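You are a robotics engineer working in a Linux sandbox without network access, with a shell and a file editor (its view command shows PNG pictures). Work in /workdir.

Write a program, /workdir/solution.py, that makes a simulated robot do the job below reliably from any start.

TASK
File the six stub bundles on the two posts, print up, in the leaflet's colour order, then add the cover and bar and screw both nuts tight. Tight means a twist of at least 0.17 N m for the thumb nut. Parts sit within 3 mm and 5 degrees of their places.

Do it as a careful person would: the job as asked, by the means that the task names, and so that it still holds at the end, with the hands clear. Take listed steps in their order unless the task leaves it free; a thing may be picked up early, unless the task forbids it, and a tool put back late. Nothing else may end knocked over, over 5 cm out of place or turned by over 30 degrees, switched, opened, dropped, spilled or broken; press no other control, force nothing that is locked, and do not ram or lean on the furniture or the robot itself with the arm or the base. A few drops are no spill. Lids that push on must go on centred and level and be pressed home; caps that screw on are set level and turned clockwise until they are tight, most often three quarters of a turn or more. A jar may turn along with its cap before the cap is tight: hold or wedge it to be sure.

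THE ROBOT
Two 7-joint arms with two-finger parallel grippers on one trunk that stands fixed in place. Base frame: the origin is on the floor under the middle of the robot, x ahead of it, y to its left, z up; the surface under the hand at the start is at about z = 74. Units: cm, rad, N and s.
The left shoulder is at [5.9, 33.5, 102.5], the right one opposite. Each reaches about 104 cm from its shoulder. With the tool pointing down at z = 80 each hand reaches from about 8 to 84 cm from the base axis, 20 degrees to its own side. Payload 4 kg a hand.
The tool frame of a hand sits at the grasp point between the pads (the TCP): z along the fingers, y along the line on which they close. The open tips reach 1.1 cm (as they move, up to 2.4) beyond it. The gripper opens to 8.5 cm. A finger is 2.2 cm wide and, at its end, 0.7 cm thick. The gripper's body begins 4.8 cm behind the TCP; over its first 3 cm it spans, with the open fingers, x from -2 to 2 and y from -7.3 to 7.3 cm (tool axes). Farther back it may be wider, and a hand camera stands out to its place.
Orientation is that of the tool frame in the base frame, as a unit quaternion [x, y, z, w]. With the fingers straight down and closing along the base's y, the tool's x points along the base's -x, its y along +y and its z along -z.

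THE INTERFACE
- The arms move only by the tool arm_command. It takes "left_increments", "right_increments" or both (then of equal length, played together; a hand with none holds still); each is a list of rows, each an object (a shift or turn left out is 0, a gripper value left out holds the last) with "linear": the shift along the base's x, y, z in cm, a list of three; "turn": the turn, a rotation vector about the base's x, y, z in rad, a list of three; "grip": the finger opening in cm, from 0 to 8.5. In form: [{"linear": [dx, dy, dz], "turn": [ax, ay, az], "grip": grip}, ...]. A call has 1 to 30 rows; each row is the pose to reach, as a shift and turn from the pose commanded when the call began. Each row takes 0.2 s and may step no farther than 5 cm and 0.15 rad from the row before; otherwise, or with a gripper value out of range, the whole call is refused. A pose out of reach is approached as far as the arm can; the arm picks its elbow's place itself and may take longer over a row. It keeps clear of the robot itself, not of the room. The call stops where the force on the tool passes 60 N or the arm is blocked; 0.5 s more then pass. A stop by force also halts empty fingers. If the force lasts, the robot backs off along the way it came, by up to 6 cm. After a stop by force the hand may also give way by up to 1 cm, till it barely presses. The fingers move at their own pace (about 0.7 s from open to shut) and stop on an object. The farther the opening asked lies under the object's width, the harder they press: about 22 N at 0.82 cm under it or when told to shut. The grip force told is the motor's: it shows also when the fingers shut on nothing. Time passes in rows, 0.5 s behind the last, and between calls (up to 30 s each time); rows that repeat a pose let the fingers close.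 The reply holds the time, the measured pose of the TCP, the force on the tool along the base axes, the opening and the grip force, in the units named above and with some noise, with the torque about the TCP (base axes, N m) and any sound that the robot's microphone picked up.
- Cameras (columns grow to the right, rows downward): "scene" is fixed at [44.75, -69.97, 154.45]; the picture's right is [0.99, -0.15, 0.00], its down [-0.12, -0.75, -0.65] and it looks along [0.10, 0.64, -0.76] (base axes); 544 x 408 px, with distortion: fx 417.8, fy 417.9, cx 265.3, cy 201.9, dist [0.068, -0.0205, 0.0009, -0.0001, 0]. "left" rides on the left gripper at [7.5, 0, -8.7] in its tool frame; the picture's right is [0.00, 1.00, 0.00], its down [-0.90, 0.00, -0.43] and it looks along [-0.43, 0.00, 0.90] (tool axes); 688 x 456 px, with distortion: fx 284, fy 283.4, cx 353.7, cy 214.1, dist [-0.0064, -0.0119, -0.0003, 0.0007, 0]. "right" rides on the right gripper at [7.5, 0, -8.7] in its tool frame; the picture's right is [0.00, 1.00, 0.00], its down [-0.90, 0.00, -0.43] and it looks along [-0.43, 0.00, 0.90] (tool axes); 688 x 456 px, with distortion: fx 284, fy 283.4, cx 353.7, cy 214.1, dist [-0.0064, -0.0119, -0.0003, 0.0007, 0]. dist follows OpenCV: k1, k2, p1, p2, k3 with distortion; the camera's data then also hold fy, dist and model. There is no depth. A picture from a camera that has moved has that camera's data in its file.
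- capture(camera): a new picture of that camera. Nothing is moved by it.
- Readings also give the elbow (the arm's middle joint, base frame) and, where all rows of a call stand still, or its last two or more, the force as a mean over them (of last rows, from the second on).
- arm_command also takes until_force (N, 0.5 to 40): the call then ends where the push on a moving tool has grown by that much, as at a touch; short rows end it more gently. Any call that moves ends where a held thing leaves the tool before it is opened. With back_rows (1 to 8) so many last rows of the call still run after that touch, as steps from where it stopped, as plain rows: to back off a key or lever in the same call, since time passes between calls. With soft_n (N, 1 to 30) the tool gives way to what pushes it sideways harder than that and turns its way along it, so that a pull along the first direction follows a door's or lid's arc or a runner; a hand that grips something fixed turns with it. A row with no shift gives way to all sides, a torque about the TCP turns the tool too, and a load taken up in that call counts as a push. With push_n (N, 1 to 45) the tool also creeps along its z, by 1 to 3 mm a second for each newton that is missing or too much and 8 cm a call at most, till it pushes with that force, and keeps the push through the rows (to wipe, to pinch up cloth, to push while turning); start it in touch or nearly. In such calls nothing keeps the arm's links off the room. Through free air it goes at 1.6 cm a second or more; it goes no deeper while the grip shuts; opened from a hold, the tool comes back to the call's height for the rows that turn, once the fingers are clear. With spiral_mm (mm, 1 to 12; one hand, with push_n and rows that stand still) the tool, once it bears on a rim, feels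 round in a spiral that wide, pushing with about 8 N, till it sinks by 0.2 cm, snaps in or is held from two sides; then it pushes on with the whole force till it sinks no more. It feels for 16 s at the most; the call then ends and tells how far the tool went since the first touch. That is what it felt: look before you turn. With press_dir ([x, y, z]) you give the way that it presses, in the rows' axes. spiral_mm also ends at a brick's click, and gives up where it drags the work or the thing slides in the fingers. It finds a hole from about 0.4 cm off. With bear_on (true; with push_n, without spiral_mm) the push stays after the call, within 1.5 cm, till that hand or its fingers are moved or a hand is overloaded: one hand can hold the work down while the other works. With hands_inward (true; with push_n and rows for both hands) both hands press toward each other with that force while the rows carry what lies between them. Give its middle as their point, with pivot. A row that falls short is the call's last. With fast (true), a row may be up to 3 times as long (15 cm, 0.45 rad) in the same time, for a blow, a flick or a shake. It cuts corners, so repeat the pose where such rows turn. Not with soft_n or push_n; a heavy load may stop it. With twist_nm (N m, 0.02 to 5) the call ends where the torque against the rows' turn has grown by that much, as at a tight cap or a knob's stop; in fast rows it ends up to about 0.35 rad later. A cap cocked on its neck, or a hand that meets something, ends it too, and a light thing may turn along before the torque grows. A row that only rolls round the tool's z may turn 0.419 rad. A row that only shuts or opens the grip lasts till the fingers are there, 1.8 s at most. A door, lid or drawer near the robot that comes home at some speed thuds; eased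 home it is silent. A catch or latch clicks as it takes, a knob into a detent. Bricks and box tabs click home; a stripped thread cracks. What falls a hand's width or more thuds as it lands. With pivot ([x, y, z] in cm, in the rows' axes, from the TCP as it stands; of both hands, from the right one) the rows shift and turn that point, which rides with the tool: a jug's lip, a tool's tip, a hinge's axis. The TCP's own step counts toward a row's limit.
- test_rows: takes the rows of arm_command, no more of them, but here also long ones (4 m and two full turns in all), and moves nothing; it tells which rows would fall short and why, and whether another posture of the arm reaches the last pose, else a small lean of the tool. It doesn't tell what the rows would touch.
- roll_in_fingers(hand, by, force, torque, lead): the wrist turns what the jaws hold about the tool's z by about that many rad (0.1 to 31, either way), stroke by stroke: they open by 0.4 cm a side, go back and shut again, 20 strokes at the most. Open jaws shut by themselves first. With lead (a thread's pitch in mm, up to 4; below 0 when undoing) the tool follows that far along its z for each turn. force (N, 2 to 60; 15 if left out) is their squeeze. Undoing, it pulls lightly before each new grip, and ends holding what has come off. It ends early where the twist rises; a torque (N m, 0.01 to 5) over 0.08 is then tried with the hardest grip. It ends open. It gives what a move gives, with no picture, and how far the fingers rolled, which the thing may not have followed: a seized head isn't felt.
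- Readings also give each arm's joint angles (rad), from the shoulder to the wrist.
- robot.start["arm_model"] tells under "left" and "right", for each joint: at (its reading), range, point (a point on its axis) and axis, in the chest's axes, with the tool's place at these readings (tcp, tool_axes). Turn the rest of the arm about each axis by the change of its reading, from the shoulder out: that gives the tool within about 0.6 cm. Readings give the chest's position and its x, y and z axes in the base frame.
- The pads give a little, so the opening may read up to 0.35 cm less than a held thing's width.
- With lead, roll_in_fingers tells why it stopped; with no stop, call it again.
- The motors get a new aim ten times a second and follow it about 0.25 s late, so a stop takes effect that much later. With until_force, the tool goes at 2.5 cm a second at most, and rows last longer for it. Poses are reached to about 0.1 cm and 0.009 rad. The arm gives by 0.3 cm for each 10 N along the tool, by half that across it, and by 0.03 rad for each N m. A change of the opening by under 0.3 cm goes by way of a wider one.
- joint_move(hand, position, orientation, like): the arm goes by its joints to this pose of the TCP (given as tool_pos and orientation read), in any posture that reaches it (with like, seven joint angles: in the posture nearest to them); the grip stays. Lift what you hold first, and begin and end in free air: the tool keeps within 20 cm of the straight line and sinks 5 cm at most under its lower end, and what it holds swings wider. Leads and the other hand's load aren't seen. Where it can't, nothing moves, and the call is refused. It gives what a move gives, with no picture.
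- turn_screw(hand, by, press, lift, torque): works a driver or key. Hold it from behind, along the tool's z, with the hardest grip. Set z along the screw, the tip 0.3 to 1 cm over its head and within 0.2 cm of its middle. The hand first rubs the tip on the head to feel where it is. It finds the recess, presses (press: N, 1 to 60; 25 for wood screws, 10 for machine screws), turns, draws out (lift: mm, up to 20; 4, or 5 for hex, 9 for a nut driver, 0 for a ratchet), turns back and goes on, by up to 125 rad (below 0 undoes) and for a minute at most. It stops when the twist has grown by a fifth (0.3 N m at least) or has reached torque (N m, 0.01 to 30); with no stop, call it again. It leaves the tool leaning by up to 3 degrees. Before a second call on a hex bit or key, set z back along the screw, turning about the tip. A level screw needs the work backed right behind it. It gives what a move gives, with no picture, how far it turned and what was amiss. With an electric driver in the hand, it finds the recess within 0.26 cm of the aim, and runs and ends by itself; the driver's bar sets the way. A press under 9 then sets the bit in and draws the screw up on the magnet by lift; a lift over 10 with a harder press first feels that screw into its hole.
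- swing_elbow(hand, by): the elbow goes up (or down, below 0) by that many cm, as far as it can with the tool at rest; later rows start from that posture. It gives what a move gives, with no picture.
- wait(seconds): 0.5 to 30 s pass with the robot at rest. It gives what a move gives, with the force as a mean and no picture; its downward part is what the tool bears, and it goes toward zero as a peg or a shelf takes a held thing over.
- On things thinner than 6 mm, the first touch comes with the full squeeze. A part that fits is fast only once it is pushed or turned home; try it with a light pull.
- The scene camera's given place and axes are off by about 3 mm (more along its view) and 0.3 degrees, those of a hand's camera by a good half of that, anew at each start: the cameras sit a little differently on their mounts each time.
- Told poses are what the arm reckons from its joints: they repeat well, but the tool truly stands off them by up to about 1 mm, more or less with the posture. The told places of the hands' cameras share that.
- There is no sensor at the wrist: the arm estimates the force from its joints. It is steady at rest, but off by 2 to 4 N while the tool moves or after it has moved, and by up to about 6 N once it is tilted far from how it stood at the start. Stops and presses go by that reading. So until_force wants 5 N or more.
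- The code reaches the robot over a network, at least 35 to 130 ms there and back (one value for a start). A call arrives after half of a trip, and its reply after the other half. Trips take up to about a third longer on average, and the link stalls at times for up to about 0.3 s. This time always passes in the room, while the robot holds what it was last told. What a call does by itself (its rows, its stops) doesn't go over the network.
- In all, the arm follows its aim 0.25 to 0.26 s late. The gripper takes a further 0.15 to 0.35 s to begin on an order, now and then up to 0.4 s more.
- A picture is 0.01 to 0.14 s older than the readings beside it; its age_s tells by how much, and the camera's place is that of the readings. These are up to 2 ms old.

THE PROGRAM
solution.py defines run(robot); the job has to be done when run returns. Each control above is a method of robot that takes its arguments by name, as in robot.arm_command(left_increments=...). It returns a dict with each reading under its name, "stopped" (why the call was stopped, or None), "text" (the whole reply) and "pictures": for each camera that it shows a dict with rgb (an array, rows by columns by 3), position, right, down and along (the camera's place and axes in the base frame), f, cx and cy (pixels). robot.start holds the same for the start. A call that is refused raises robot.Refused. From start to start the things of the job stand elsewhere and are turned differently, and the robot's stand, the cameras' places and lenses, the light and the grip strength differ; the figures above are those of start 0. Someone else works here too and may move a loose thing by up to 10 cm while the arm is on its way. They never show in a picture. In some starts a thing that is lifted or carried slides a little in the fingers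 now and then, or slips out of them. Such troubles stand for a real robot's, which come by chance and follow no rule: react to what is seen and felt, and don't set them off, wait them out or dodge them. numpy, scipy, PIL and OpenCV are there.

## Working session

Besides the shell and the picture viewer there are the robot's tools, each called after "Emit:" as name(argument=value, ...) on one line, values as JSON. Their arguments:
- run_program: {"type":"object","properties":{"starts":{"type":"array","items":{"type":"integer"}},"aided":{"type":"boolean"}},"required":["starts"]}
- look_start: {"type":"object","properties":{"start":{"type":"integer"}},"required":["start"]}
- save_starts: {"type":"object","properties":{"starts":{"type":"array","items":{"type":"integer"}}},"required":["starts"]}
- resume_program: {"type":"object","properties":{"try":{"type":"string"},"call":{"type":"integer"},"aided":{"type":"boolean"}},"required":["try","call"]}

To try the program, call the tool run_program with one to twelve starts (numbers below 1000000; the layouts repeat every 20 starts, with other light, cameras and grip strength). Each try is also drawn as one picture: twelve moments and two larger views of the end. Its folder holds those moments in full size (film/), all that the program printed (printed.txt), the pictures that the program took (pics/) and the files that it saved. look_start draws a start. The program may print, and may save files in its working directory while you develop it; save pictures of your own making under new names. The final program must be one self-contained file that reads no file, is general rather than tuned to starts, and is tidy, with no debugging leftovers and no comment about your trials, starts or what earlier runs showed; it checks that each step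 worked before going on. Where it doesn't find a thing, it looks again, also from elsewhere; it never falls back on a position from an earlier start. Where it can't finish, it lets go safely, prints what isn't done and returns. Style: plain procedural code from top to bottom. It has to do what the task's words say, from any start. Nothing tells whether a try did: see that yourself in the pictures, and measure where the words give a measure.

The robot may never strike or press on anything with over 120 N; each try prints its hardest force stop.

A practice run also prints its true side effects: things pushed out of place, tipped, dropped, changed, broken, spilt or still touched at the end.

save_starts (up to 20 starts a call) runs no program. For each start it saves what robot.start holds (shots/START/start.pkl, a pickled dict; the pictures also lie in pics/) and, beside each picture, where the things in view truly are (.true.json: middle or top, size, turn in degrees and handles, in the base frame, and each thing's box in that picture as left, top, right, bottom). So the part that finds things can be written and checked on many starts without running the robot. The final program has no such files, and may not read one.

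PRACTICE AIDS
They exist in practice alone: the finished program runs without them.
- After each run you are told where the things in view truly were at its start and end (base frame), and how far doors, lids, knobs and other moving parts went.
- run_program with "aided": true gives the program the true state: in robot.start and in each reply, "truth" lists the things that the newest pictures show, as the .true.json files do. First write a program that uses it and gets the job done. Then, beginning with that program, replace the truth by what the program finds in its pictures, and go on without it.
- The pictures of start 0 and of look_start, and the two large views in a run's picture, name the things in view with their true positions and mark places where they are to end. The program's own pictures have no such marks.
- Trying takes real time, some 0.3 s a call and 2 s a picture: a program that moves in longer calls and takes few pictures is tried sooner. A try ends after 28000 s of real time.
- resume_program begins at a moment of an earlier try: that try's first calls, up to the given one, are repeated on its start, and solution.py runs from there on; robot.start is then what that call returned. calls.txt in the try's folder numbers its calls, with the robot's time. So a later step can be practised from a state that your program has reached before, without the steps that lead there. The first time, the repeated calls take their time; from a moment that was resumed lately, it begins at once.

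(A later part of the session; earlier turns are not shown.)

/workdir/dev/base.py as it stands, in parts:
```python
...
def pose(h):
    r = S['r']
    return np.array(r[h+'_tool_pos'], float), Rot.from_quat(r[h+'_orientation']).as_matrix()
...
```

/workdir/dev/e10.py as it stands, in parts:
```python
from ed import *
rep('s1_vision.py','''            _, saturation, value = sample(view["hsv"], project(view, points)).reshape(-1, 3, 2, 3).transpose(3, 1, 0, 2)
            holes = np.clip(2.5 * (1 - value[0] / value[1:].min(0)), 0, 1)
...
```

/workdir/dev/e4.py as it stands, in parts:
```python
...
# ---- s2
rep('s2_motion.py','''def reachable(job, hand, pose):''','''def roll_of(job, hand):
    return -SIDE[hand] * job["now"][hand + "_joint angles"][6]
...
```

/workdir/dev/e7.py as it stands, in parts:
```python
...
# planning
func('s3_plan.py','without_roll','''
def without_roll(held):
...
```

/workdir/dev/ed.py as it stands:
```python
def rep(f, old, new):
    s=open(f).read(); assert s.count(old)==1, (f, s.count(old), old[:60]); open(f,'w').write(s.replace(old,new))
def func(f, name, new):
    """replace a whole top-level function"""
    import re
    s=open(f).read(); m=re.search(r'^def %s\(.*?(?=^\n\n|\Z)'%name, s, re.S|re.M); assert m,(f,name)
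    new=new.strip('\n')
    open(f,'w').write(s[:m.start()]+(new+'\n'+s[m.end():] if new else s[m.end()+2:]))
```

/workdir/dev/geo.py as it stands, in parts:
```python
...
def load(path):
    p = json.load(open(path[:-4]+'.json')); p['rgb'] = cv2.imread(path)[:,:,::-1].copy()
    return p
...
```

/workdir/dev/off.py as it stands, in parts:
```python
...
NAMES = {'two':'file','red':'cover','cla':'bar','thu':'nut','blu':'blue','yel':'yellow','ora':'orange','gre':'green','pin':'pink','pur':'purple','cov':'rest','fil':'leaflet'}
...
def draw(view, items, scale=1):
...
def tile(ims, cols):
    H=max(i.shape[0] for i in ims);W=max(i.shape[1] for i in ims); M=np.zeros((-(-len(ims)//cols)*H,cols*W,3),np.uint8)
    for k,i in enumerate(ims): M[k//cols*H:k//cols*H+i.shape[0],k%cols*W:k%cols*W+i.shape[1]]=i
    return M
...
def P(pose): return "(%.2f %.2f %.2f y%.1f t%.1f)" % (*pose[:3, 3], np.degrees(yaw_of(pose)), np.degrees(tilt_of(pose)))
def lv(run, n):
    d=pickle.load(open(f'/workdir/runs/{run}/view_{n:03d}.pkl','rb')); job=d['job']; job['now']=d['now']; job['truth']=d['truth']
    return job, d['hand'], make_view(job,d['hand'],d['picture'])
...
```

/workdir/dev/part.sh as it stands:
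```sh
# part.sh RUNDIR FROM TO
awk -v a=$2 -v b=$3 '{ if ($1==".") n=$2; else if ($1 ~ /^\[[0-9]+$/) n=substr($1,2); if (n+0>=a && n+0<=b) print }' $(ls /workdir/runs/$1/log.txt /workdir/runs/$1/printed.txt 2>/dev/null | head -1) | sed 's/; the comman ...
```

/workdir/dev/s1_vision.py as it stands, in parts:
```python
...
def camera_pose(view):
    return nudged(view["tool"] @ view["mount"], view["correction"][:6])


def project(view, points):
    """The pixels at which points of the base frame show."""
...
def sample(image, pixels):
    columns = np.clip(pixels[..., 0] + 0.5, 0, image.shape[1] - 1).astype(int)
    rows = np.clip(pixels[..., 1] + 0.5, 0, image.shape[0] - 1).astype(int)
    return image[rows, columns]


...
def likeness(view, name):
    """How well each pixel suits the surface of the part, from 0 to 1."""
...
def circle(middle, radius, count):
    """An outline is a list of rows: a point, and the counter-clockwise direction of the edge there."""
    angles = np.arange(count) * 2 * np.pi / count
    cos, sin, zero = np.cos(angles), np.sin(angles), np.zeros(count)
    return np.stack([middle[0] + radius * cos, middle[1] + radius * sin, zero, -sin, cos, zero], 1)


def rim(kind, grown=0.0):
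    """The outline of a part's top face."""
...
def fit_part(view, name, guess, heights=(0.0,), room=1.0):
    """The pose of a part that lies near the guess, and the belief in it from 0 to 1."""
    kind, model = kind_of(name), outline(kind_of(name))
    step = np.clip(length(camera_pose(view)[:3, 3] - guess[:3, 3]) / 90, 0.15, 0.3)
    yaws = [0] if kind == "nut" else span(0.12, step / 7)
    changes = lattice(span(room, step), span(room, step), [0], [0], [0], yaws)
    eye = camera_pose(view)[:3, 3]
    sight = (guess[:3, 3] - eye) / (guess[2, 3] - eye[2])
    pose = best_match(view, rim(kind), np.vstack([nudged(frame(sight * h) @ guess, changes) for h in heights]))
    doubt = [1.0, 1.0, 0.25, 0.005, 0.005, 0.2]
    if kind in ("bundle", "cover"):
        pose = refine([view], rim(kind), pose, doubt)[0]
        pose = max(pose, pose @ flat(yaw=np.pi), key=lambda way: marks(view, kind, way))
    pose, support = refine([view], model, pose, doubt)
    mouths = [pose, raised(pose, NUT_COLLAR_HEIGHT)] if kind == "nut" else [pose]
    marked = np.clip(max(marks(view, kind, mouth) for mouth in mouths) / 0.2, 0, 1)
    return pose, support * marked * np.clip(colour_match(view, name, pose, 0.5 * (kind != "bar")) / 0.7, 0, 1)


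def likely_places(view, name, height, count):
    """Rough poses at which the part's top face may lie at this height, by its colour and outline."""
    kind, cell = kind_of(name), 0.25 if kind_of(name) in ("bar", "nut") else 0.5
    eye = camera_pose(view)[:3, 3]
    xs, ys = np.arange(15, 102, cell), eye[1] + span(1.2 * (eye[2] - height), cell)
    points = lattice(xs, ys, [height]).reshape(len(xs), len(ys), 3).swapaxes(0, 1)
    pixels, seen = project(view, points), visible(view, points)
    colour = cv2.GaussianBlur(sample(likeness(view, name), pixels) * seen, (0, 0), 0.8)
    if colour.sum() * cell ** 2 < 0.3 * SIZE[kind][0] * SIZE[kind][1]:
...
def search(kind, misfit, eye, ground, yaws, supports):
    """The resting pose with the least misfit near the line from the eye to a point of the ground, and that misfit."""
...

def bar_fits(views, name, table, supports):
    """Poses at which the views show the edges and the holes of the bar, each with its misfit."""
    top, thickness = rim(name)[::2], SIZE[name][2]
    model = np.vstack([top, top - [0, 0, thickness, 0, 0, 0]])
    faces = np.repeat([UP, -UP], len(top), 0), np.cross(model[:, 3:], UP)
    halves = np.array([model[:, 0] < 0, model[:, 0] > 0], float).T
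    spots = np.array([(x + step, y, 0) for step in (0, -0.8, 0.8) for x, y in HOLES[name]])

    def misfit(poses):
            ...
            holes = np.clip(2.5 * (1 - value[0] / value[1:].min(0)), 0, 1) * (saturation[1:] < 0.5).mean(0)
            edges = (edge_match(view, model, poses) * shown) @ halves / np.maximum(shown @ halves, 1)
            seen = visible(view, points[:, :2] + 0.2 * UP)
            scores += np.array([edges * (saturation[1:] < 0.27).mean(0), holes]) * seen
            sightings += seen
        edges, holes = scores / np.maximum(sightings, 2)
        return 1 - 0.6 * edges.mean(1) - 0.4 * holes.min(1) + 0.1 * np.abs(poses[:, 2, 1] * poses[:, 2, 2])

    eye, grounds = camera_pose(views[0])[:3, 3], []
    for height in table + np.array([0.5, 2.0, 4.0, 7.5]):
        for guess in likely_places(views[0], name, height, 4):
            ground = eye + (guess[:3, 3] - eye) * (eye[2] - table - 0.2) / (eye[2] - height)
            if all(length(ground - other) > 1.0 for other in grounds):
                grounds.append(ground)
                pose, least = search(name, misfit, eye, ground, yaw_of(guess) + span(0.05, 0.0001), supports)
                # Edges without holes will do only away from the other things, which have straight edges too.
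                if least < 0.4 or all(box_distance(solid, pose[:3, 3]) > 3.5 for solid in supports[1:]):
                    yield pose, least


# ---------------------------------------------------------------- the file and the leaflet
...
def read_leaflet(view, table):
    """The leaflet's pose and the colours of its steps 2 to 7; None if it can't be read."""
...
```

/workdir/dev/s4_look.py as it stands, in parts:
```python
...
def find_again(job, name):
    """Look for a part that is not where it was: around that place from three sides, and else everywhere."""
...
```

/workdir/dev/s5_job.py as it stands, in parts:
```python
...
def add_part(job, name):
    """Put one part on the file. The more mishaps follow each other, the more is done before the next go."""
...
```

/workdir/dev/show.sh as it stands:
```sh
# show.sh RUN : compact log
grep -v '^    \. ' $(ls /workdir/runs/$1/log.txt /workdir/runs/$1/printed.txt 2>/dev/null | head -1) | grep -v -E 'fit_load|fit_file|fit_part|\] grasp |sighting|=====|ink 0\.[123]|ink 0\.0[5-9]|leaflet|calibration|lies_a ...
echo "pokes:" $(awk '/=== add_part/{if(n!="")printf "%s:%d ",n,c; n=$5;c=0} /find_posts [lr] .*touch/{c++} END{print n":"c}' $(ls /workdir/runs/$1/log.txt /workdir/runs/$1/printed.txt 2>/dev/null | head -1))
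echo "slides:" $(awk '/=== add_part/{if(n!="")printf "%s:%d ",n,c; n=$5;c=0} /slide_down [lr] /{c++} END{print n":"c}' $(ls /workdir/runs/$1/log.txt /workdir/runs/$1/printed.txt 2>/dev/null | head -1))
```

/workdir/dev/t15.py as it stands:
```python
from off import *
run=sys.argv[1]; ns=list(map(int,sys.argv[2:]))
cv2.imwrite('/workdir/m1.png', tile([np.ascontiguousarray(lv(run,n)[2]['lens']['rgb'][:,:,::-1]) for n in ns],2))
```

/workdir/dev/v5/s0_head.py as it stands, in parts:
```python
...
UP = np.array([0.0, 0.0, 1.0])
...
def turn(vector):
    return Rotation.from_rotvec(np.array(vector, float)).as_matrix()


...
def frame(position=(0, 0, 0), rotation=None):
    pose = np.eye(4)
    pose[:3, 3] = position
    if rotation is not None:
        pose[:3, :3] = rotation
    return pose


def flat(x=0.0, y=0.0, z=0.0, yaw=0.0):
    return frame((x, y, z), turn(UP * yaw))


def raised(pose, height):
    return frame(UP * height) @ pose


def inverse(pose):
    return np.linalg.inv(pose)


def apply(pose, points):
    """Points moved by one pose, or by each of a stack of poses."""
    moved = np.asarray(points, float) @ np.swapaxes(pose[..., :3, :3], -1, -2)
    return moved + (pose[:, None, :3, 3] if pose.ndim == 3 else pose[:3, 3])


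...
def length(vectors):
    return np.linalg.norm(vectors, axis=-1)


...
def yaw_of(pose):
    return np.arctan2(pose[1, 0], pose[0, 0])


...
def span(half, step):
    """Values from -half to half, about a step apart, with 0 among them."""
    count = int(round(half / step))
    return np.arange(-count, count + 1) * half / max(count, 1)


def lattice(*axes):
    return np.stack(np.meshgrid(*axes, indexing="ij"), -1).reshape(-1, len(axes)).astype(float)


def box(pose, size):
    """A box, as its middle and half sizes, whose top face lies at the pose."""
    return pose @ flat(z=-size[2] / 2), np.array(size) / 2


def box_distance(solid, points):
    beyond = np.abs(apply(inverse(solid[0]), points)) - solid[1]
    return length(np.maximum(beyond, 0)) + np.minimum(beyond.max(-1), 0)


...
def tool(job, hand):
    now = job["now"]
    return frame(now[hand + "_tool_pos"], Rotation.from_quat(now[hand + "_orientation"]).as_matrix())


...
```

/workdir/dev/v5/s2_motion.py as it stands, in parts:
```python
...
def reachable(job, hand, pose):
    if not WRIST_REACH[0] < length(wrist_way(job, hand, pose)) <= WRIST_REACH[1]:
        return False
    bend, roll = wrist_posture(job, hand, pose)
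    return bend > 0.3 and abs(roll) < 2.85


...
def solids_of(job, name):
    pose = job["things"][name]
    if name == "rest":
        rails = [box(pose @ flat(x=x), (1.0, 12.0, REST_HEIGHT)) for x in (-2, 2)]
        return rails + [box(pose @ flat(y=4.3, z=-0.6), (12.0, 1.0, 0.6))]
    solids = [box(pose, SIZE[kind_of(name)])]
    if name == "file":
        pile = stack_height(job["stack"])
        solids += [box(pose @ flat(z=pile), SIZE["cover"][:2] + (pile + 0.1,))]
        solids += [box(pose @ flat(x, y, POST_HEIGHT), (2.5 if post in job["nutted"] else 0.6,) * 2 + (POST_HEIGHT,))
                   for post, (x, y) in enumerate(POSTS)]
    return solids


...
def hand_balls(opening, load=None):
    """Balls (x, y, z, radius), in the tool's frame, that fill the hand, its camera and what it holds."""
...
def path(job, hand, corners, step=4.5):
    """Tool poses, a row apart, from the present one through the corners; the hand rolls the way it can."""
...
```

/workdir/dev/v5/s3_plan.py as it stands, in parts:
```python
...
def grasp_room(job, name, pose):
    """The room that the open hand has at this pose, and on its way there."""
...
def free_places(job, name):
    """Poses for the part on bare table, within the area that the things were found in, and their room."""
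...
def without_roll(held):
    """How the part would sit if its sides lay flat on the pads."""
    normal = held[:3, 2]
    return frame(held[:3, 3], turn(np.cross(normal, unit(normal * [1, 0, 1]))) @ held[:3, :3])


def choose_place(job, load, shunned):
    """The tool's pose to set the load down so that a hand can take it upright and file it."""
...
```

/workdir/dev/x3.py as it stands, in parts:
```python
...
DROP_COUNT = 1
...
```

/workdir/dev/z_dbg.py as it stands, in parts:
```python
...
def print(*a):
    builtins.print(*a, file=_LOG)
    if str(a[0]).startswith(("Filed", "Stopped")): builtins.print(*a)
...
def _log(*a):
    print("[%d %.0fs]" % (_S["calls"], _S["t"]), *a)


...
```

```bash
cd /workdir/dev; cat > t18.py <<'EOF'
exec(open('off.py').read())
ims=[]
for d in sorted(glob.glob('../runs/01[01]*')):
    run=os.path.basename(d); n=int(sorted(glob.glob(d+'/view_*.pkl'))[0][-7:-4])
    job,h,v=lv(run,n); r=read_leaflet(v,74.0)
    ts=job['truth']['things'] if isinstance(job['truth'],dict) else job['truth']
    print(run,n,r and P(r[0]), r and apply(r[0],(0,-15,0)), [(t['name'],t['centre'],t['yaw']) for t in ts if t['name'][:3] not in NAMES or t['name'][:3]=='fil'])
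    if r and run[-3:] in ('133','120','129','139'): ims.append(draw(v,[(rim('leaflet'),r[0],run)]))
for n in (514,520):
    job,h,v=lv('011_start133',n); ims.append(draw(v,[(rim('leaflet'),job['things']['leaflet'],run)]))
cv2.imwrite('/workdir/m1.png',tile(ims,2))
EOF
python t18.py
```

```text
010_start100 3 (92.25 -13.90 87.74 y-86.8 t60.3) [ 84.84 -14.3   74.7 ] [('filing leaflet', [94.3, -13.8, 87.3], -87.0)]
010_start101 3 (91.78 -7.72 87.38 y-89.7 t59.9) [84.25 -7.76 74.4 ] [('filing leaflet', [93.8, -7.9, 87.3], -90.0)]
010_start103 3 (92.17 -7.79 87.42 y-94.4 t60.0) [84.69 -7.22 74.43] [('filing leaflet', [94.4, -8.1, 87.3], -94.0)]
010_start105 3 (97.23 -15.09 87.27 y-89.8 t60.1) [ 89.76 -15.05  74.26] [('filing leaflet', [99.1, -14.7, 87.3], -90.0)]
010_start107 3 (89.88 -12.63 87.49 y-78.7 t60.0) [ 82.52 -14.12  74.5 ] [('filing leaflet', [91.9, -12.4, 87.3], -79.0)]
010_start110 3 (93.36 -13.22 87.53 y-88.6 t60.3) [ 85.92 -13.42  74.5 ] [('filing leaflet', [95.3, -13.5, 87.3], -89.0)]
010_start113 3 (90.50 -3.31 87.35 y-88.7 t59.9) [82.97 -3.49 74.38] [('filing leaflet', [92.7, -3.0, 87.3], -88.0)]
010_start114 3 (99.63 -13.38 87.27 y-89.0 t60.2) [ 92.16 -13.5   74.26] [('filing leaflet', [101.4, -13.0, 87.3], -90.0)]
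010_start115 3 (93.74 -7.35 87.38 y-89.1 t59.8) [86.2  -7.49 74.42] [('filing leaflet', [96.1, -7.3, 87.3], -89.0)]
010_start116 3 (93.04 -6.77 87.47 y-93.1 t60.0) [85.56 -6.4  74.48] [('filing leaflet', [95.3, -6.7, 87.3], -93.0)]
010_start117 3 (90.29 -4.45 87.28 y-88.5 t60.0) [82.8  -4.66 74.29] [('filing leaflet', [92.5, -4.4, 87.3], -88.0)]
010_start119 3 (92.62 -20.79 87.44 y-88.1 t59.9) [ 85.09 -20.98  74.47] [('filing leaflet', [94.8, -21.0, 87.3], -88.0)]
011_start120 3 (92.77 -14.11 87.16 y-86.7 t59.9) [ 85.27 -14.58  74.18] [('filing leaflet', [94.3, -13.8, 87.3], -87.0)]
011_start122 3 (96.83 -13.55 87.21 y-90.5 t60.0) [ 89.32 -13.53  74.23] [('filing leaflet', [99.2, -13.2, 87.3], -90.0)]
011_start124 3 (90.19 -14.79 87.47 y-87.7 t60.0) [ 82.7  -15.13  74.48] [('filing leaflet', [92.6, -14.5, 87.3], -88.0)]
011_start126 3 (92.38 -13.13 87.37 y-85.5 t60.0) [ 84.9  -13.72  74.38] [('filing leaflet', [94.3, -12.7, 87.3], -85.0)]
011_start128 3 (90.94 -19.52 87.23 y-96.2 t59.8) [ 83.45 -18.7   74.26] [('filing leaflet', [93.3, -19.7, 87.3], -96.0)]
011_start129 3 (94.92 -27.15 87.33 y-87.5 t59.9) [ 87.4  -27.43  74.35] [('filing leaflet', [97.7, -26.8, 87.3], -87.0)]
011_start131 3 (92.72 -21.45 87.29 y-86.6 t59.7) [ 85.17 -21.86  74.33] [('filing leaflet', [94.8, -21.6, 87.3], -87.0)]
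011_start132 3 (88.03 -19.82 87.77 y-100.9 t60.1) [ 80.68 -18.38  74.77] [('filing leaflet', [90.3, -20.1, 87.3], -101.0)]
011_start133 3 (90.84 -3.15 87.47 y-88.4 t60.1) [83.36 -3.34 74.47] [('filing leaflet', [92.7, -3.0, 87.3], -88.0)]
011_start134 3 (99.13 -12.99 87.48 y-90.0 t60.4) [ 91.71 -13.02  74.44] [('filing leaflet', [101.4, -13.0, 87.3], -90.0)]
011_start138 3 (91.54 -39.65 87.55 y-84.6 t60.1) [ 84.09 -40.37  74.54] []
011_start139 3 (92.48 -21.10 87.54 y-88.1 t60.0) [ 84.99 -21.35  74.55] [('filing leaflet', [94.8, -21.0, 87.3], -88.0)]
```

View /workdir/m1.png

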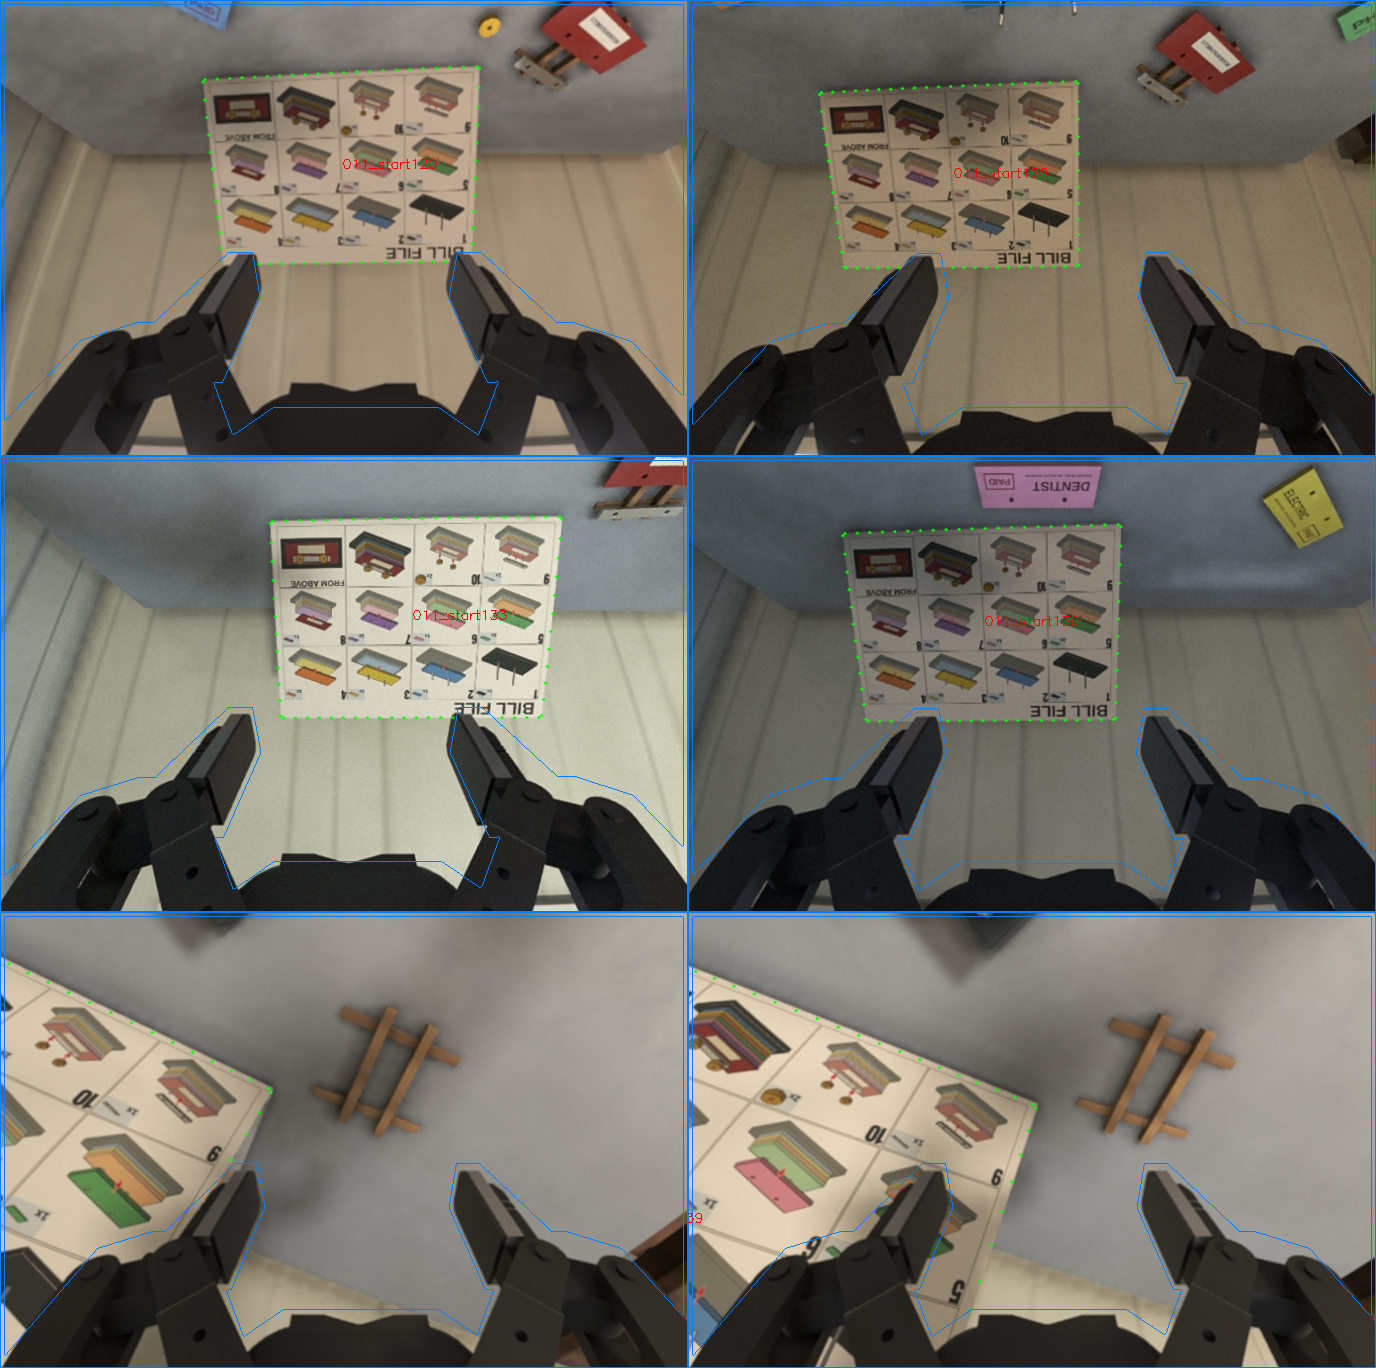

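```bash
cd /workdir/dev; cat > e11.py <<'EOF'
from ed import *
rep('s1_vision.py','''all(box_distance(solid, pose[:3, 3]) > 3.5 for solid in supports[1:])''','''all(box_distance(solid, [*pose[:2, 3], table]) > 3.5 for solid in supports[1:])''')
rep('s2_motion.py','''[box(pose @ flat(y=4.3, z=-0.6), (12.0, 1.0, 0.6))]''','''[box(pose @ flat(y=y, z=-0.6), (12.0, 1.0, 0.6)) for y in (-4.3, 4.3)]''')
EOF
python e11.py; bash t4.sh 2>&1 | tail -22 | cut -c1-200
python - <<'EOF'
import pickle
d=pickle.load(open('../runs/011_start133/view_502.pkl','rb')); job=d['job']; job['now']=d['now']
pickle.dump(job,open('../runs/011_start133/job_502.pkl','wb'))
EOF
cat > x4.py <<'EOF'
EOF
sed 's/DROP_COUNT = 1/DROP_COUNT = 7/' x3.py > x4.py; cat >> x4.py <<'EOF'
def resumed(job):
    find_again(job, "bar")
    for k in range(3):
        try: return add_part(job, "bar")
        except Trouble as e: _log("GAVE UP", e)
EOF
python build.py resume ../runs/011_start133/job_502.pkl x4.py
```

```text
0 blu:R yel:R(p3 r0 s0 b0.8) ora:R gre:L pin:L pur:R cov:L(p3 r0 s0 b0.4) bar:L(p0 r13 s0 b0.6)L fir:L(p6 r0 s0 b1.1)L sec:L 1s
1 blu:R(p-6 r0 s0 b0.8)R yel:R ora:R gre:LR pin:R pur:R cov:L(p0 r-1 s0 b0.8)R bar:L(p0 r-5 s0 b0.4)R fir:R sec:R(p-3 r0 s0 b1.1) 4s
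2 blu:RR yel:LR ora:R gre:LR pin:R pur:R cov:L(p6 r-3 s-4 b0.2)R bar:L(p0 r-18 s0 b0.4)R fir:R sec:R 6s
3 blu:R yel:L ora:R gre:L pin:L pur:L cov:L bar:L fir:L sec:R 0s
4 blu:R yel:R ora:R gre:R pin:R pur:R cov:L(p0 r-1 s0 b0.8)R bar:L(p0 r-10 s0 b0.8)R fir:R sec:R 1s
5 blu:R yel:LR ora:R gre:LR pin:R pur:R cov:L(p0 r-1 s0 b0.8)R bar:L(p3 r-10 s0 b0.8)R fir:R sec:R(p3 r0 s0 b1.1) 5s
6 blu:R yel:R ora:R gre:L pin:L pur:R cov:L bar:L(p0 r-8 s0 b0.8)L fir:L sec:L 1s
7 blu:R yel:R ora:R gre:L pin:L pur:L cov:L bar:L(p0 r-3 s0 b0.4) fir:L sec:R 0s
8 blu:R yel:R ora:R(p-3 r0 s0 b0.8) gre:R pin:R pur:R cov:L(p-3 r0 s0 b0.4)~0.5 bar:L(p0 r10 s0 b0.8)R fir:R(p6 r0 s0 b1.0)R sec:R 1s
9 blu:R yel:R ora:R gre:LR pin:R pur:R cov:R(p34 r0 s0 b0.6)R bar:R(p41 r5 s0 b0.6)R fir:R sec:R 3s
10 blu:R yel:LR ora:R gre:LR pin:R pur:R cov:L(p0 r-1 s0 b0.8)R bar:L(p0 r-5 s0 b0.4)R fir:L(p6 r0 s0 b1.0)R sec:R(p3 r0 s0 b1.1) 5s
11 blu:R yel:R ora:R gre:L(p3 r0 s0 b0.8)R pin:LR pur:R cov:L(p0 r-1 s0 b0.8)R bar:L(p0 r-12 s0 b0.8)R fir:R sec:R 3s
12 blu:R yel:R ora:R gre:L(p3 r0 s0 b0.8)L pin:L pur:L cov:L bar:L(p0 r-6 s0 b0.8)L fir:R sec:R 2s
13 blu:R yel:L ora:R gre:L pin:L pur:L cov:L bar:L(p0 r-5 s0 b0.4)L fir:L(p3 r0 s0 b1.2) sec:R 1s
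14 blu:R yel:FAIL none ora:R gre:L pin:L pur:R cov:L bar:L fir:R sec:R 0s
15 blu:L yel:L ora:RL gre:L pin:L pur:L cov:L bar:L(p0 r6 s0 b0.8)L fir:L sec:RL(p-3 r0 s0 b1.2) 3s
16 blu:R yel:R ora:R gre:L pin:L pur:R cov:L bar:L(p0 r-1 s0 b0.4) fir:R sec:R 0s
17 blu:R yel:L ora:L gre:L pin:L pur:L cov:L bar:L(p0 r-1 s0 b0.4) fir:R sec:L 0s
18 blu:R yel:R ora:R gre:R pin:R pur:R cov:R(p24 r0 s0 b0.7)R bar:R(p30 r6 s0 b0.6)R fir:R sec:R 2s
19 blu:R yel:L(p17 r0 s0 b0.7)L ora:R gre:L pin:R(p10 r3 s0 b0.4)R pur:R cov:L bar:L fir:L sec:R 2s
1906 lines
```

Emit:
resume_program(try="011_start133", call=502, aided=true)

```text
start 133: the program ran to its end; ended at 1221 s after 112 calls; force stops 0; side effects: none; picture: runs/012_start133/film.png
truly, at the start (base frame, cm): two-post bill file middle [63.9, 3.2, 78.4], turned -118.0 degrees; blue stub bundle middle [50.3, -29.5, 74.4], turned -42.0 degrees; yellow stub bundle middle [64.0, 24.9, 74.4], turned -95.0 degrees; orange stub bundle middle [70.8, -24.1, 74.4], turned -90.0 degrees; green stub bundle middle [58.2, 37.2, 74.4], turned -180.0 degrees; pink stub bundle middle [45.4, 20.5, 74.4], turned -87.0 degrees; purple stub bundle middle [47.4, -3.0, 74.4], turned 89.0 degrees; red file cover middle [73.2, 26.4, 75.3], turned -83.0 degrees; clamp bar middle [80.3, 27.3, 75.4], turned -83.0 degrees; thumb nut middle [57.7, -18.2, 74.7], turned -88.0 degrees; thumb nut middle [62.2, -29.0, 74.7], turned -163.0 degrees; cover rest middle [76.0, 26.8, 74.6], turned -83.0 degrees
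truly, at the end (base frame, cm): two-post bill file middle [63.9, 3.2, 78.4], turned -118.0 degrees; red file cover middle [63.8, 3.2, 80.9], turned -118.0 degrees; clamp bar middle [65.3, 2.5, 81.3], turned -118.0 degrees; thumb nut middle [57.7, -18.2, 74.7], turned -88.0 degrees; thumb nut middle [62.2, -29.0, 74.7], turned -163.0 degrees; cover rest middle [76.0, 26.8, 74.6], turned -83.0 degrees; filing leaflet middle [92.7, -3.0, 87.3], turned -88.0 degrees
```

```bash
cd /workdir/dev; bash show.sh 012_start133
```

```text
[508 818s] AROUND bar ('(79.56 -6.44 78.46 y33.5 t47.1)', 'TRUE orange [63.9, 3.2] top78.1 y-118.0 t0')
[514 854s] AROUND bar False
[551 973s] AROUND bar ('(58.14 0.33 76.12 y62.0 t3.5)', 'TRUE clamp  [58.3, 0.3] top75.9 y-119.0 t0')
bar: there is no free place to set it down
bar: there is no free place to set it down
bar: there is no free place to set it down
bar: there is no free place to set it down
bar: there is no free place to set it down
bar: there is no free place to set it down
bar: there is no free place to set it down
bar: there is no free place to set it down
bar: there is no free place to set it down
bar: there is no free place to set it down
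bar: there is no free place to set it down
[557 1012s] GAVE UP bar could not be put on the file
bar: the fingers did not close on it
[571 1058s] AROUND bar ('(49.18 -0.72 76.07 y-41.2 t79.5)', 'TRUE clamp  [49.3, -1.2] top75.6 y-41.0 t90')
[577 1094s] AROUND bar ('(49.37 -0.93 74.83 y139.3 t83.8)', 'TRUE clamp  [49.3, -1.2] top75.6 y-41.0 t90')
[577 1094s] no grasp bar 3.3s
[577 1094s] DRAG bar left [49.15 -1.18 77.99] [0. 3. 0.] 0.1s
[579 1129s] felt 75.67 drag_clear
[587 1139s] AROUND bar ('(49.30 2.16 74.87 y139.9 t86.9)', 'TRUE clamp  [49.4, 1.8] top75.6 y-41.0 t90')
[587 1139s] no grasp bar 3.6s
[587 1139s] DRAG bar left [49.12  1.93 78.05] [1.5 2.6 0. ] 0.1s
[589 1175s] felt 75.67 drag_clear
[597 1184s] AROUND bar ('(49.68 2.23 74.71 y139.3 t1.8)', 'TRUE clamp  [49.7, 2.3] top74.5 y-41.0 t180')
[611 1218s] DROPPED bar on
[614 1221s] END
pokes: bar:0 bar:0
slides: bar:0 bar:0
```

```bash
cd /workdir/dev; bash part.sh 012_start133 503 515; bash part.sh 012_start133 540 566 | uniq; python t15.py 012_start133 504 506 508
```

```text
. 503 look_at>travel l [62.26, 4.33, 94.6] w8.53 g0 F[1.9, -2.8, 1.3] Tz-0.05 q7=2.05 814.1s  
. 505 look_at>travel l [65.69, -8.29, 92.7] w8.53 g0 F[3.0, -3.2, -0.2] Tz-0.11 q7=2.03 815.8s  
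. 507 look_at>travel l [53.46, 13.07, 91.54] w8.53 g0 F[1.1, -2.4, 1.5] Tz-0.09 q7=2.33 818.2s  
[508 818s] sighting bar False 3.3s
[508 818s] ASKEW bar (79.23 -6.16 78.78 y36.5 t46.4) 32.8s
[508 818s] AROUND bar ('(79.56 -6.44 78.46 y33.5 t47.1)', 'TRUE orange [63.9, 3.2] top78.1 y-118.0 t0')
. 509 look_at>travel l [78.24, -1.24, 98.65] w8.53 g0 F[3.7, -2.5, 0.1] Tz-0.07 q7=2.41 850.7s  
. 511 look_at>travel l [77.05, -12.77, 99.0] w8.53 g0 F[3.2, -3.0, -0.6] Tz0.11 q7=2.36 852.2s  
. 513 look_at>travel l [76.06, 7.83, 94.33] w8.53 g0 F[0.8, -1.1, 0.8] Tz-0.12 q7=2.53 854.2s  
[514 854s] sighting bar False 4.1s
[514 854s] ASKEW bar False 44.2s
[514 854s] AROUND bar False
. 515 survey>travel l [63.97, 13.98, 104.02] w8.53 g0 F[3.3, -2.0, 1.5] Tz-0.09 q7=2.80 886.0s  
. 540 survey>travel l [61.97, 4.01, 95.99] w8.53 g0 F[0.1, -0.1, 0.8] Tz-0.04 q7=2.26 931.0s  
. 542 survey>travel l [40.03, 8.0, 100.06] w8.53 g0 F[1.9, -1.3, -1.0] Tz0.05 q7=1.48 933.1s  
. 544 survey>travel l [39.96, 40.05, 99.94] w8.53 g0 F[0.7, -2.3, 1.5] Tz-0.10 q7=1.92 935.7s  
[545 936s] sighting bar False 21.6s
[545 936s] ASKEW bar (58.17 0.46 76.24 y60.6 t8.8) 36.5s
. 546 look_at>travel l [62.9, 4.19, 96.2] w8.53 g0 F[0.9, -1.0, -0.8] Tz-0.13 q7=2.15 968.5s  
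. 548 look_at>travel l [64.91, -9.07, 94.46] w8.53 g0 F[0.6, -1.6, 2.1] Tz0.00 q7=2.13 970.4s  
. 550 look_at>travel l [55.18, 13.52, 93.27] w8.53 g0 F[0.6, -1.7, 0.0] Tz0.00 q7=2.51 972.7s  
[551 973s] sighting bar False 3.5s
[551 973s] ASKEW bar (58.18 0.35 76.10 y61.4 t3.6) 34.5s
[551 973s] AROUND bar ('(58.14 0.33 76.12 y62.0 t3.5)', 'TRUE clamp  [58.3, 0.3] top75.9 y-119.0 t0')
[551 973s] =========== add_part bar
[551 973s] grasp bar left [55.7  -4.02 77.89] lean [ 41.54 -25.05   0.  ] yaw 64 14.4s
. 552 approach>travel l [53.4, -7.88, 81.86] w6.04 g0 F[2.1, 2.6, 1.5] Tz-0.03 q7=1.16 1005.7s  
. 553 pick_up>travel l [55.09, -4.94, 78.89] w2.92 g0 F[2.3, 1.1, 0.9] Tz-0.10 q7=1.16 1007.2s  
. 554 carry>pick_up l [55.73, -4.07, 77.94] w2.92 g0 F[1.7, 3.3, 0.7] Tz-0.14 q7=1.16 1008.7s  
. 555 close_on>set_grip l [55.73, -4.05, 77.92] w1.59 g26 F[2.0, 2.9, 1.4] Tz-0.11 q7=1.16 1009.9s  
. 556 carry>pick_up l [55.72, -3.99, 81.43] w1.59 g26 F[1.6, 1.5, 0.3] Tz-0.08 q7=1.20 1011.0s  
. 557 pick_up>rise l [55.71, -4.03, 87.0] w1.59 g26 F[2.2, 1.4, 1.0] Tz-0.14 q7=1.24 1012.2s  
bar: there is no free place to set it down
[557 1012s] GAVE UP bar could not be put on the file
[557 1012s] =========== add_part bar
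[557 1012s] grasp bar left [55.7  -4.02 77.89] lean [ 41.54 -25.05   0.  ] yaw 64 14.4s
. 558 approach>travel l [53.41, -7.87, 81.88] w6.00 g0 F[0.2, 2.0, 0.3] Tz-0.28 q7=1.15 1043.3s  
. 559 pick_up>travel l [55.16, -4.91, 78.89] w2.92 g0 F[1.5, 0.7, 0.3] Tz-0.14 q7=1.17 1044.5s  
. 560 carry>pick_up l [55.73, -4.08, 77.92] w2.92 g0 F[2.5, 0.9, 1.8] Tz0.02 q7=1.17 1046.0s  
. 561 close_on>set_grip l [55.68, -4.04, 77.89] w0.60 g0 F[3.1, 0.6, 1.1] Tz-0.03 q7=1.17 1047.4s  
bar: the fingers did not close on it
. 562 let_go>set_grip l [55.68, -4.04, 77.89] w2.92 g0 F[3.3, 0.6, 1.0] Tz-0.03 q7=1.17 1048.6s  
. 563 recover>rise l [55.61, -4.13, 87.15] w2.92 g0 F[1.4, 1.2, 2.1] Tz-0.09 q7=1.26 1049.7s  
. 564 look_at>travel l [64.29, 6.23, 88.48] w8.53 g0 F[1.9, -0.6, -1.0] Tz-0.17 q7=1.56 1052.3s  
[565 1052s] sighting file (63.81 3.06 75.52 y-118.1 t0.0) 0.3s
[565 1052s] lies_at bar False TRUE red fi [63.8, 3.2] top81.1 y-118.0 t0
. 566 look_at>travel l [61.26, 5.48, 94.51] w8.53 g0 F[1.8, -2.5, 0.9] Tz-0.08 q7=1.86 1054.1s  
```

View /workdir/m1.png

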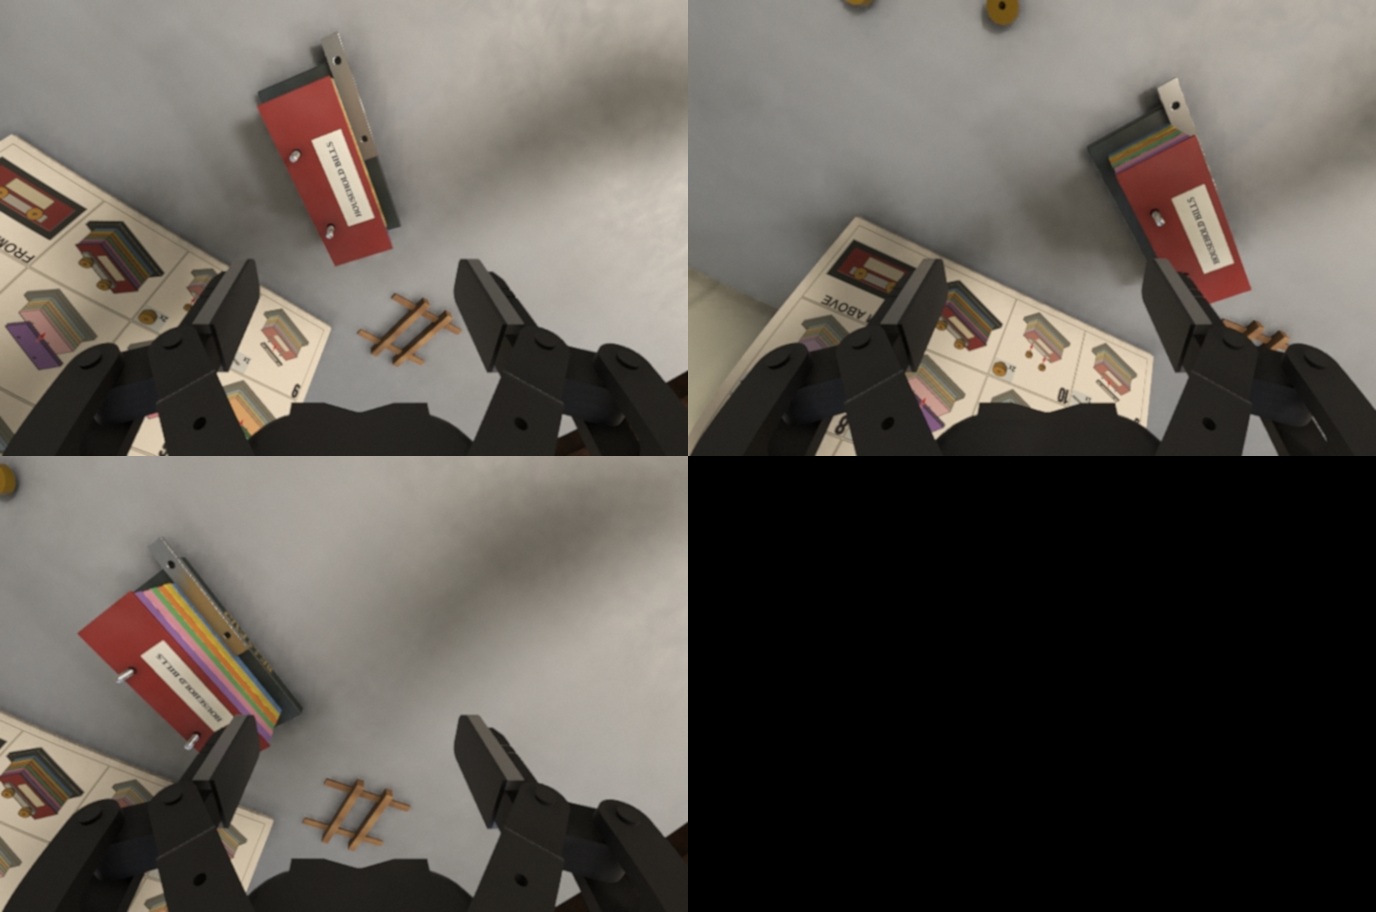

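```bash
cd /workdir/dev; ls ../runs/012_start133/job_*; cat > t19.py <<'EOF'
exec(open('off.py').read())
job=pickle.load(open('../runs/012_start133/job_557.pkl','rb')); load=job['load']; hand=load['hand']; name='bar'
print(load['held'], tool(job,hand))
places, room = free_places(job, name)
poses = places @ inverse(without_roll(load["held"]))
r=np.array([reachable(job,hand,raised(p,3)) for p in poses]); print(len(poses), r.sum())
print(np.percentile([grasp_room(job,name,p) for p in poses[r][::10]],[0,50,100]))
b=hand_balls(2.9); b=b[b[:,3]>1.5]; print(np.c_[b,apply(poses[0],b[:,:3])[:,2]-b[:,3]-job['table']])
try: print(choose_place(job,load,[]))
except Trouble as e: print(e)
EOF
python t19.py
```

```text
../runs/012_start133/job_551.pkl
../runs/012_start133/job_557.pkl
[[-0.67 -0.   -0.75 -1.97]
 [-0.    1.    0.    0.01]
 [ 0.75  0.   -0.67  4.93]
 [ 0.    0.    0.    1.  ]] [[-0.27 -0.88  0.38 55.71]
 [-0.61  0.46  0.64 -4.03]
 [-0.75 -0.06 -0.66 87.  ]
 [ 0.    0.    0.    1.  ]]
3896 1256
[-6.03 -1.24 -1.24]
[[  0.     2.85  -2.88   1.7    2.54]
 [  0.     3.57  -6.5    2.     4.66]
 [  5.5    2.5  -15.     3.     5.23]
 [  0.    -2.85  -2.88   1.7    2.54]
 [  0.    -3.57  -6.5    2.     4.66]
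 [  5.5   -2.5  -15.     3.     5.23]
 [  0.     0.    -8.5    3.7    4.29]
 [  0.     0.   -13.     4.8    6.19]
 [  0.     0.   -19.     4.8   10.19]
 [  0.     0.   -25.     5.    13.99]
 [  8.     0.    -9.9    3.2   -0.24]
 [ -5.     0.   -12.     2.8   11.25]]
there is no free place to set it down
```

```bash
cd /workdir/dev; cat > e12.py <<'EOF'
from ed import *
func('s3_plan.py','without_roll','''
def as_set_down(held):
    """How the part would sit with its sides flat on the pads, and pitched no more than the camera has room for."""
    pitch = min(np.arctan2(held[0, 2], -held[2, 2]), 0.65)
    righting = turn(np.cross(held[:3, 2], [np.sin(pitch), 0, -np.cos(pitch)]))
    return frame(2 * UP, righting) @ frame(-2 * UP) @ held
''')
rep('s3_plan.py','without_roll(load','as_set_down(load')
rep('s1_vision.py','''def likely_places(view, name, height, count):''','''def level_below(view, height, cell):
    """A grid of points at this height, in rows along x, that covers the table below the camera."""
    eye = camera_pose(view)[:3, 3]
    xs, ys = np.arange(15, 102, cell), eye[1] + span(1.2 * (eye[2] - height), cell)
    return lattice(xs, ys, [height]).reshape(len(xs), len(ys), 3).swapaxes(0, 1)


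def likely_places(view, name, height, count):''')
rep('s1_vision.py','''    eye = camera_pose(view)[:3, 3]
    xs, ys = np.arange(15, 102, cell), eye[1] + span(1.2 * (eye[2] - height), cell)
    points = lattice(xs, ys, [height]).reshape(len(xs), len(ys), 3).swapaxes(0, 1)
''','''    points = level_below(view, height, cell)
''')
rep('s1_vision.py','''def bar_fits(views''','''def hole_pairs(view, height):
    """Rough poses of the bar, seen as if at this height, from the clearest pairs of small dark spots."""
    points = level_below(view, height, 0.15)
    value = sample(view["hsv"][..., 2] * ~view["masked"], project(view, points)) + 0.05
    darkness = 1 - value / cv2.erode(value, cv2.circle(np.zeros((9, 9), np.uint8), (4, 4), 4, 1))
    darkness *= sample(likeness(view, "bar"), project(view, points + [0.5, 0, 0]))
    spots = []
    while len(spots) < 25 and darkness.max() > 0.2:
        at = np.unravel_index(darkness.argmax(), darkness.shape)
        spots.append((darkness[at], points[at]))
        darkness[length(points - points[at]) < 1.0] = 0
    pairs = [(min(dark, other_dark), flat(*(spot + other) / 2, np.arctan2(*(spot - other)[1::-1])))
             for (dark, spot), (other_dark, other) in itertools.combinations(spots, 2) if 4.5 < length(spot - other) < 11]
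    return [pose for _, pose in sorted(pairs, key=lambda pair: -pair[0])[:4]]


def bar_fits(views''')
rep('s1_vision.py','''    eye, grounds = camera_pose(views[0])[:3, 3], []
    for height in table + np.array([0.5, 2.0, 4.0, 7.5]):
        for guess in likely_places(views[0], name, height, 4):
            ground = eye + (guess[:3, 3] - eye) * (eye[2] - table - 0.2) / (eye[2] - height)
            if all(length(ground - other) > 1.0 for other in grounds):
                grounds.append(ground)
                pose, least = search(name, misfit, eye, ground, yaw_of(guess) + span(0.05, 0.0001), supports)
                # Edges without holes will do only away from the other things, which have straight edges too.
                if least < 0.4 or all(box_distance(solid, [*pose[:2, 3], table]) > 3.5 for solid in supports[1:]):
                    yield pose, least
''','''    eye, grounds = camera_pose(views[0])[:3, 3], []
    guesses = [guess for height in (0.5, 4.0, 7.5) for guess in likely_places(views[0], name, table + height, 3)]
    for guess in hole_pairs(views[0], table + thickness) + guesses:
        ground = eye + (guess[:3, 3] - eye) * (eye[2] - table - 0.2) / (eye[2] - guess[2, 3])
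        if all(length(ground - other) > 1.0 for other in grounds):
            grounds.append(ground)
            pose, least = search(name, misfit, eye, ground, yaw_of(guess) + span(0.05, 0.0001), supports)
            # Edges without holes will do only on bare table, since the other things have straight edges too.
            alone = all(box_distance(solid, [*pose[:2, 3], table]) > 3.5 for solid in supports[1:])
            if least < 0.4 or (alone and pose[2, 3] < table + 1.5):
                yield pose, least
''')
EOF
python e12.py; cat > t20.py <<'EOF'
src=open('t17.py').read().split('def one')[0]; exec(src)
for run,ns in cases:
    o=[]; V=[lv(run,n) for n in ns]; tr=None
    for job,h,v in V:
        ts=job['truth']['things'] if isinstance(job['truth'],dict) else job['truth']
        tr=next(((t['centre'],t['yaw'],t['tilt']) for t in ts or [] if t['name'].startswith('cla')),tr)
    for job,h,v in V:
        t=time.time(); g=hole_pairs(v,job['table']+0.5)
        o.append([int(length(project(v,p[:3,3])-project(v,np.array(tr[0])))) for p in g])
    print(run,ns[-1],tr,o,'%.1f'%(time.time()-t))
EOF
python t20.py
```

```text
010_start100 448 ([38.7, 10.6, 74.2], -161.0, 0) [[1], [1], [1, 83]] 0.0
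010_start101 258 ([61.9, 7.9, 74.2], -90.0, 0) [[0], [2], [2]] 0.0
010_start103 401 ([35.8, 21.7, 74.2], 6.0, 0) [[0, 134, 75, 53], [1, 228, 24, 233], [2, 50, 22, 80]] 0.1
010_start107 364 ([71.7, -3.3, 74.2], -74.0, 0) [[0, 145, 142], [0, 181], [4, 74, 61, 36]] 0.1
010_start115 202 ([80.5, 20.0, 75.4], -103.0, 0) [[0, 7, 8, 0], [3, 5], [1, 13, 6, 14]] 0.1
010_start116 378 ([49.5, -15.0, 81.3], -125.0, 180) [[0], [2], [2, 17, 68, 38]] 0.1
010_start116 384 ([49.5, -15.0, 81.3], -125.0, 180) [[1], [1], [1, 15, 16, 33]] 0.1
010_start117 462 ([78.2, 36.5, 75.2], -72.0, 10) [[2, 9, 17, 8], [1, 99, 18, 76], [3]] 0.0
011_start128 216 ([62.0, 8.0, 74.2], -121.0, 0) [[0], [3], [2]] 0.0
011_start133 508 ([58.3, 0.3, 75.6], -119.0, 0) [[1, 17], [13], [2, 9, 39, 45]] 0.1
011_start133 514 ([58.3, 0.3, 75.6], -119.0, 0) [[], [], []] 0.0
011_start133 520 ([58.3, 0.3, 75.6], -119.0, 0) [[], [], []] 0.0
012_start133 508 ([58.3, 0.3, 75.6], -119.0, 0) [[1], [], [8, 40, 46]] 0.1
012_start133 514 ([58.3, 0.3, 75.6], -119.0, 0) [[], [], []] 0.0
012_start133 551 ([58.3, 0.3, 75.6], -119.0, 0) [[1, 16, 77, 81], [], [2, 8]] 0.1
012_start133 571 ([49.3, -1.2, 74.8], -41.0, 90) [[], [], []] 0.0
012_start133 577 ([49.3, -1.2, 74.8], -41.0, 90) [[174], [2], []] 0.0
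012_start133 587 ([49.4, 1.8, 74.8], -41.0, 90) [[179], [5], []] 0.0
012_start133 597 ([49.7, 2.3, 74.2], -41.0, 180) [[0], [2], [3]] 0.0
009_start0 161 ([56.8, 4.3, 74.8], -93.0, 90) [[83, 90], []] 0.1
009_start16 160 ([57.0, -6.1, 74.2], -24.0, 180) [[2], [2]] 0.0
009_start7 167 ([59.0, 7.4, 74.5], -174.0, 165) [[1, 54], [0, 16]] 0.1
009_start13 214 ([71.4, 10.3, 75.5], -110.0, 13) [[1, 11], [1, 42, 84, 30]] 0.1
009_start19 159 ([60.9, 3.8, 76.4], -89.0, 23) [[1, 59], [23, 35]] 0.1
```

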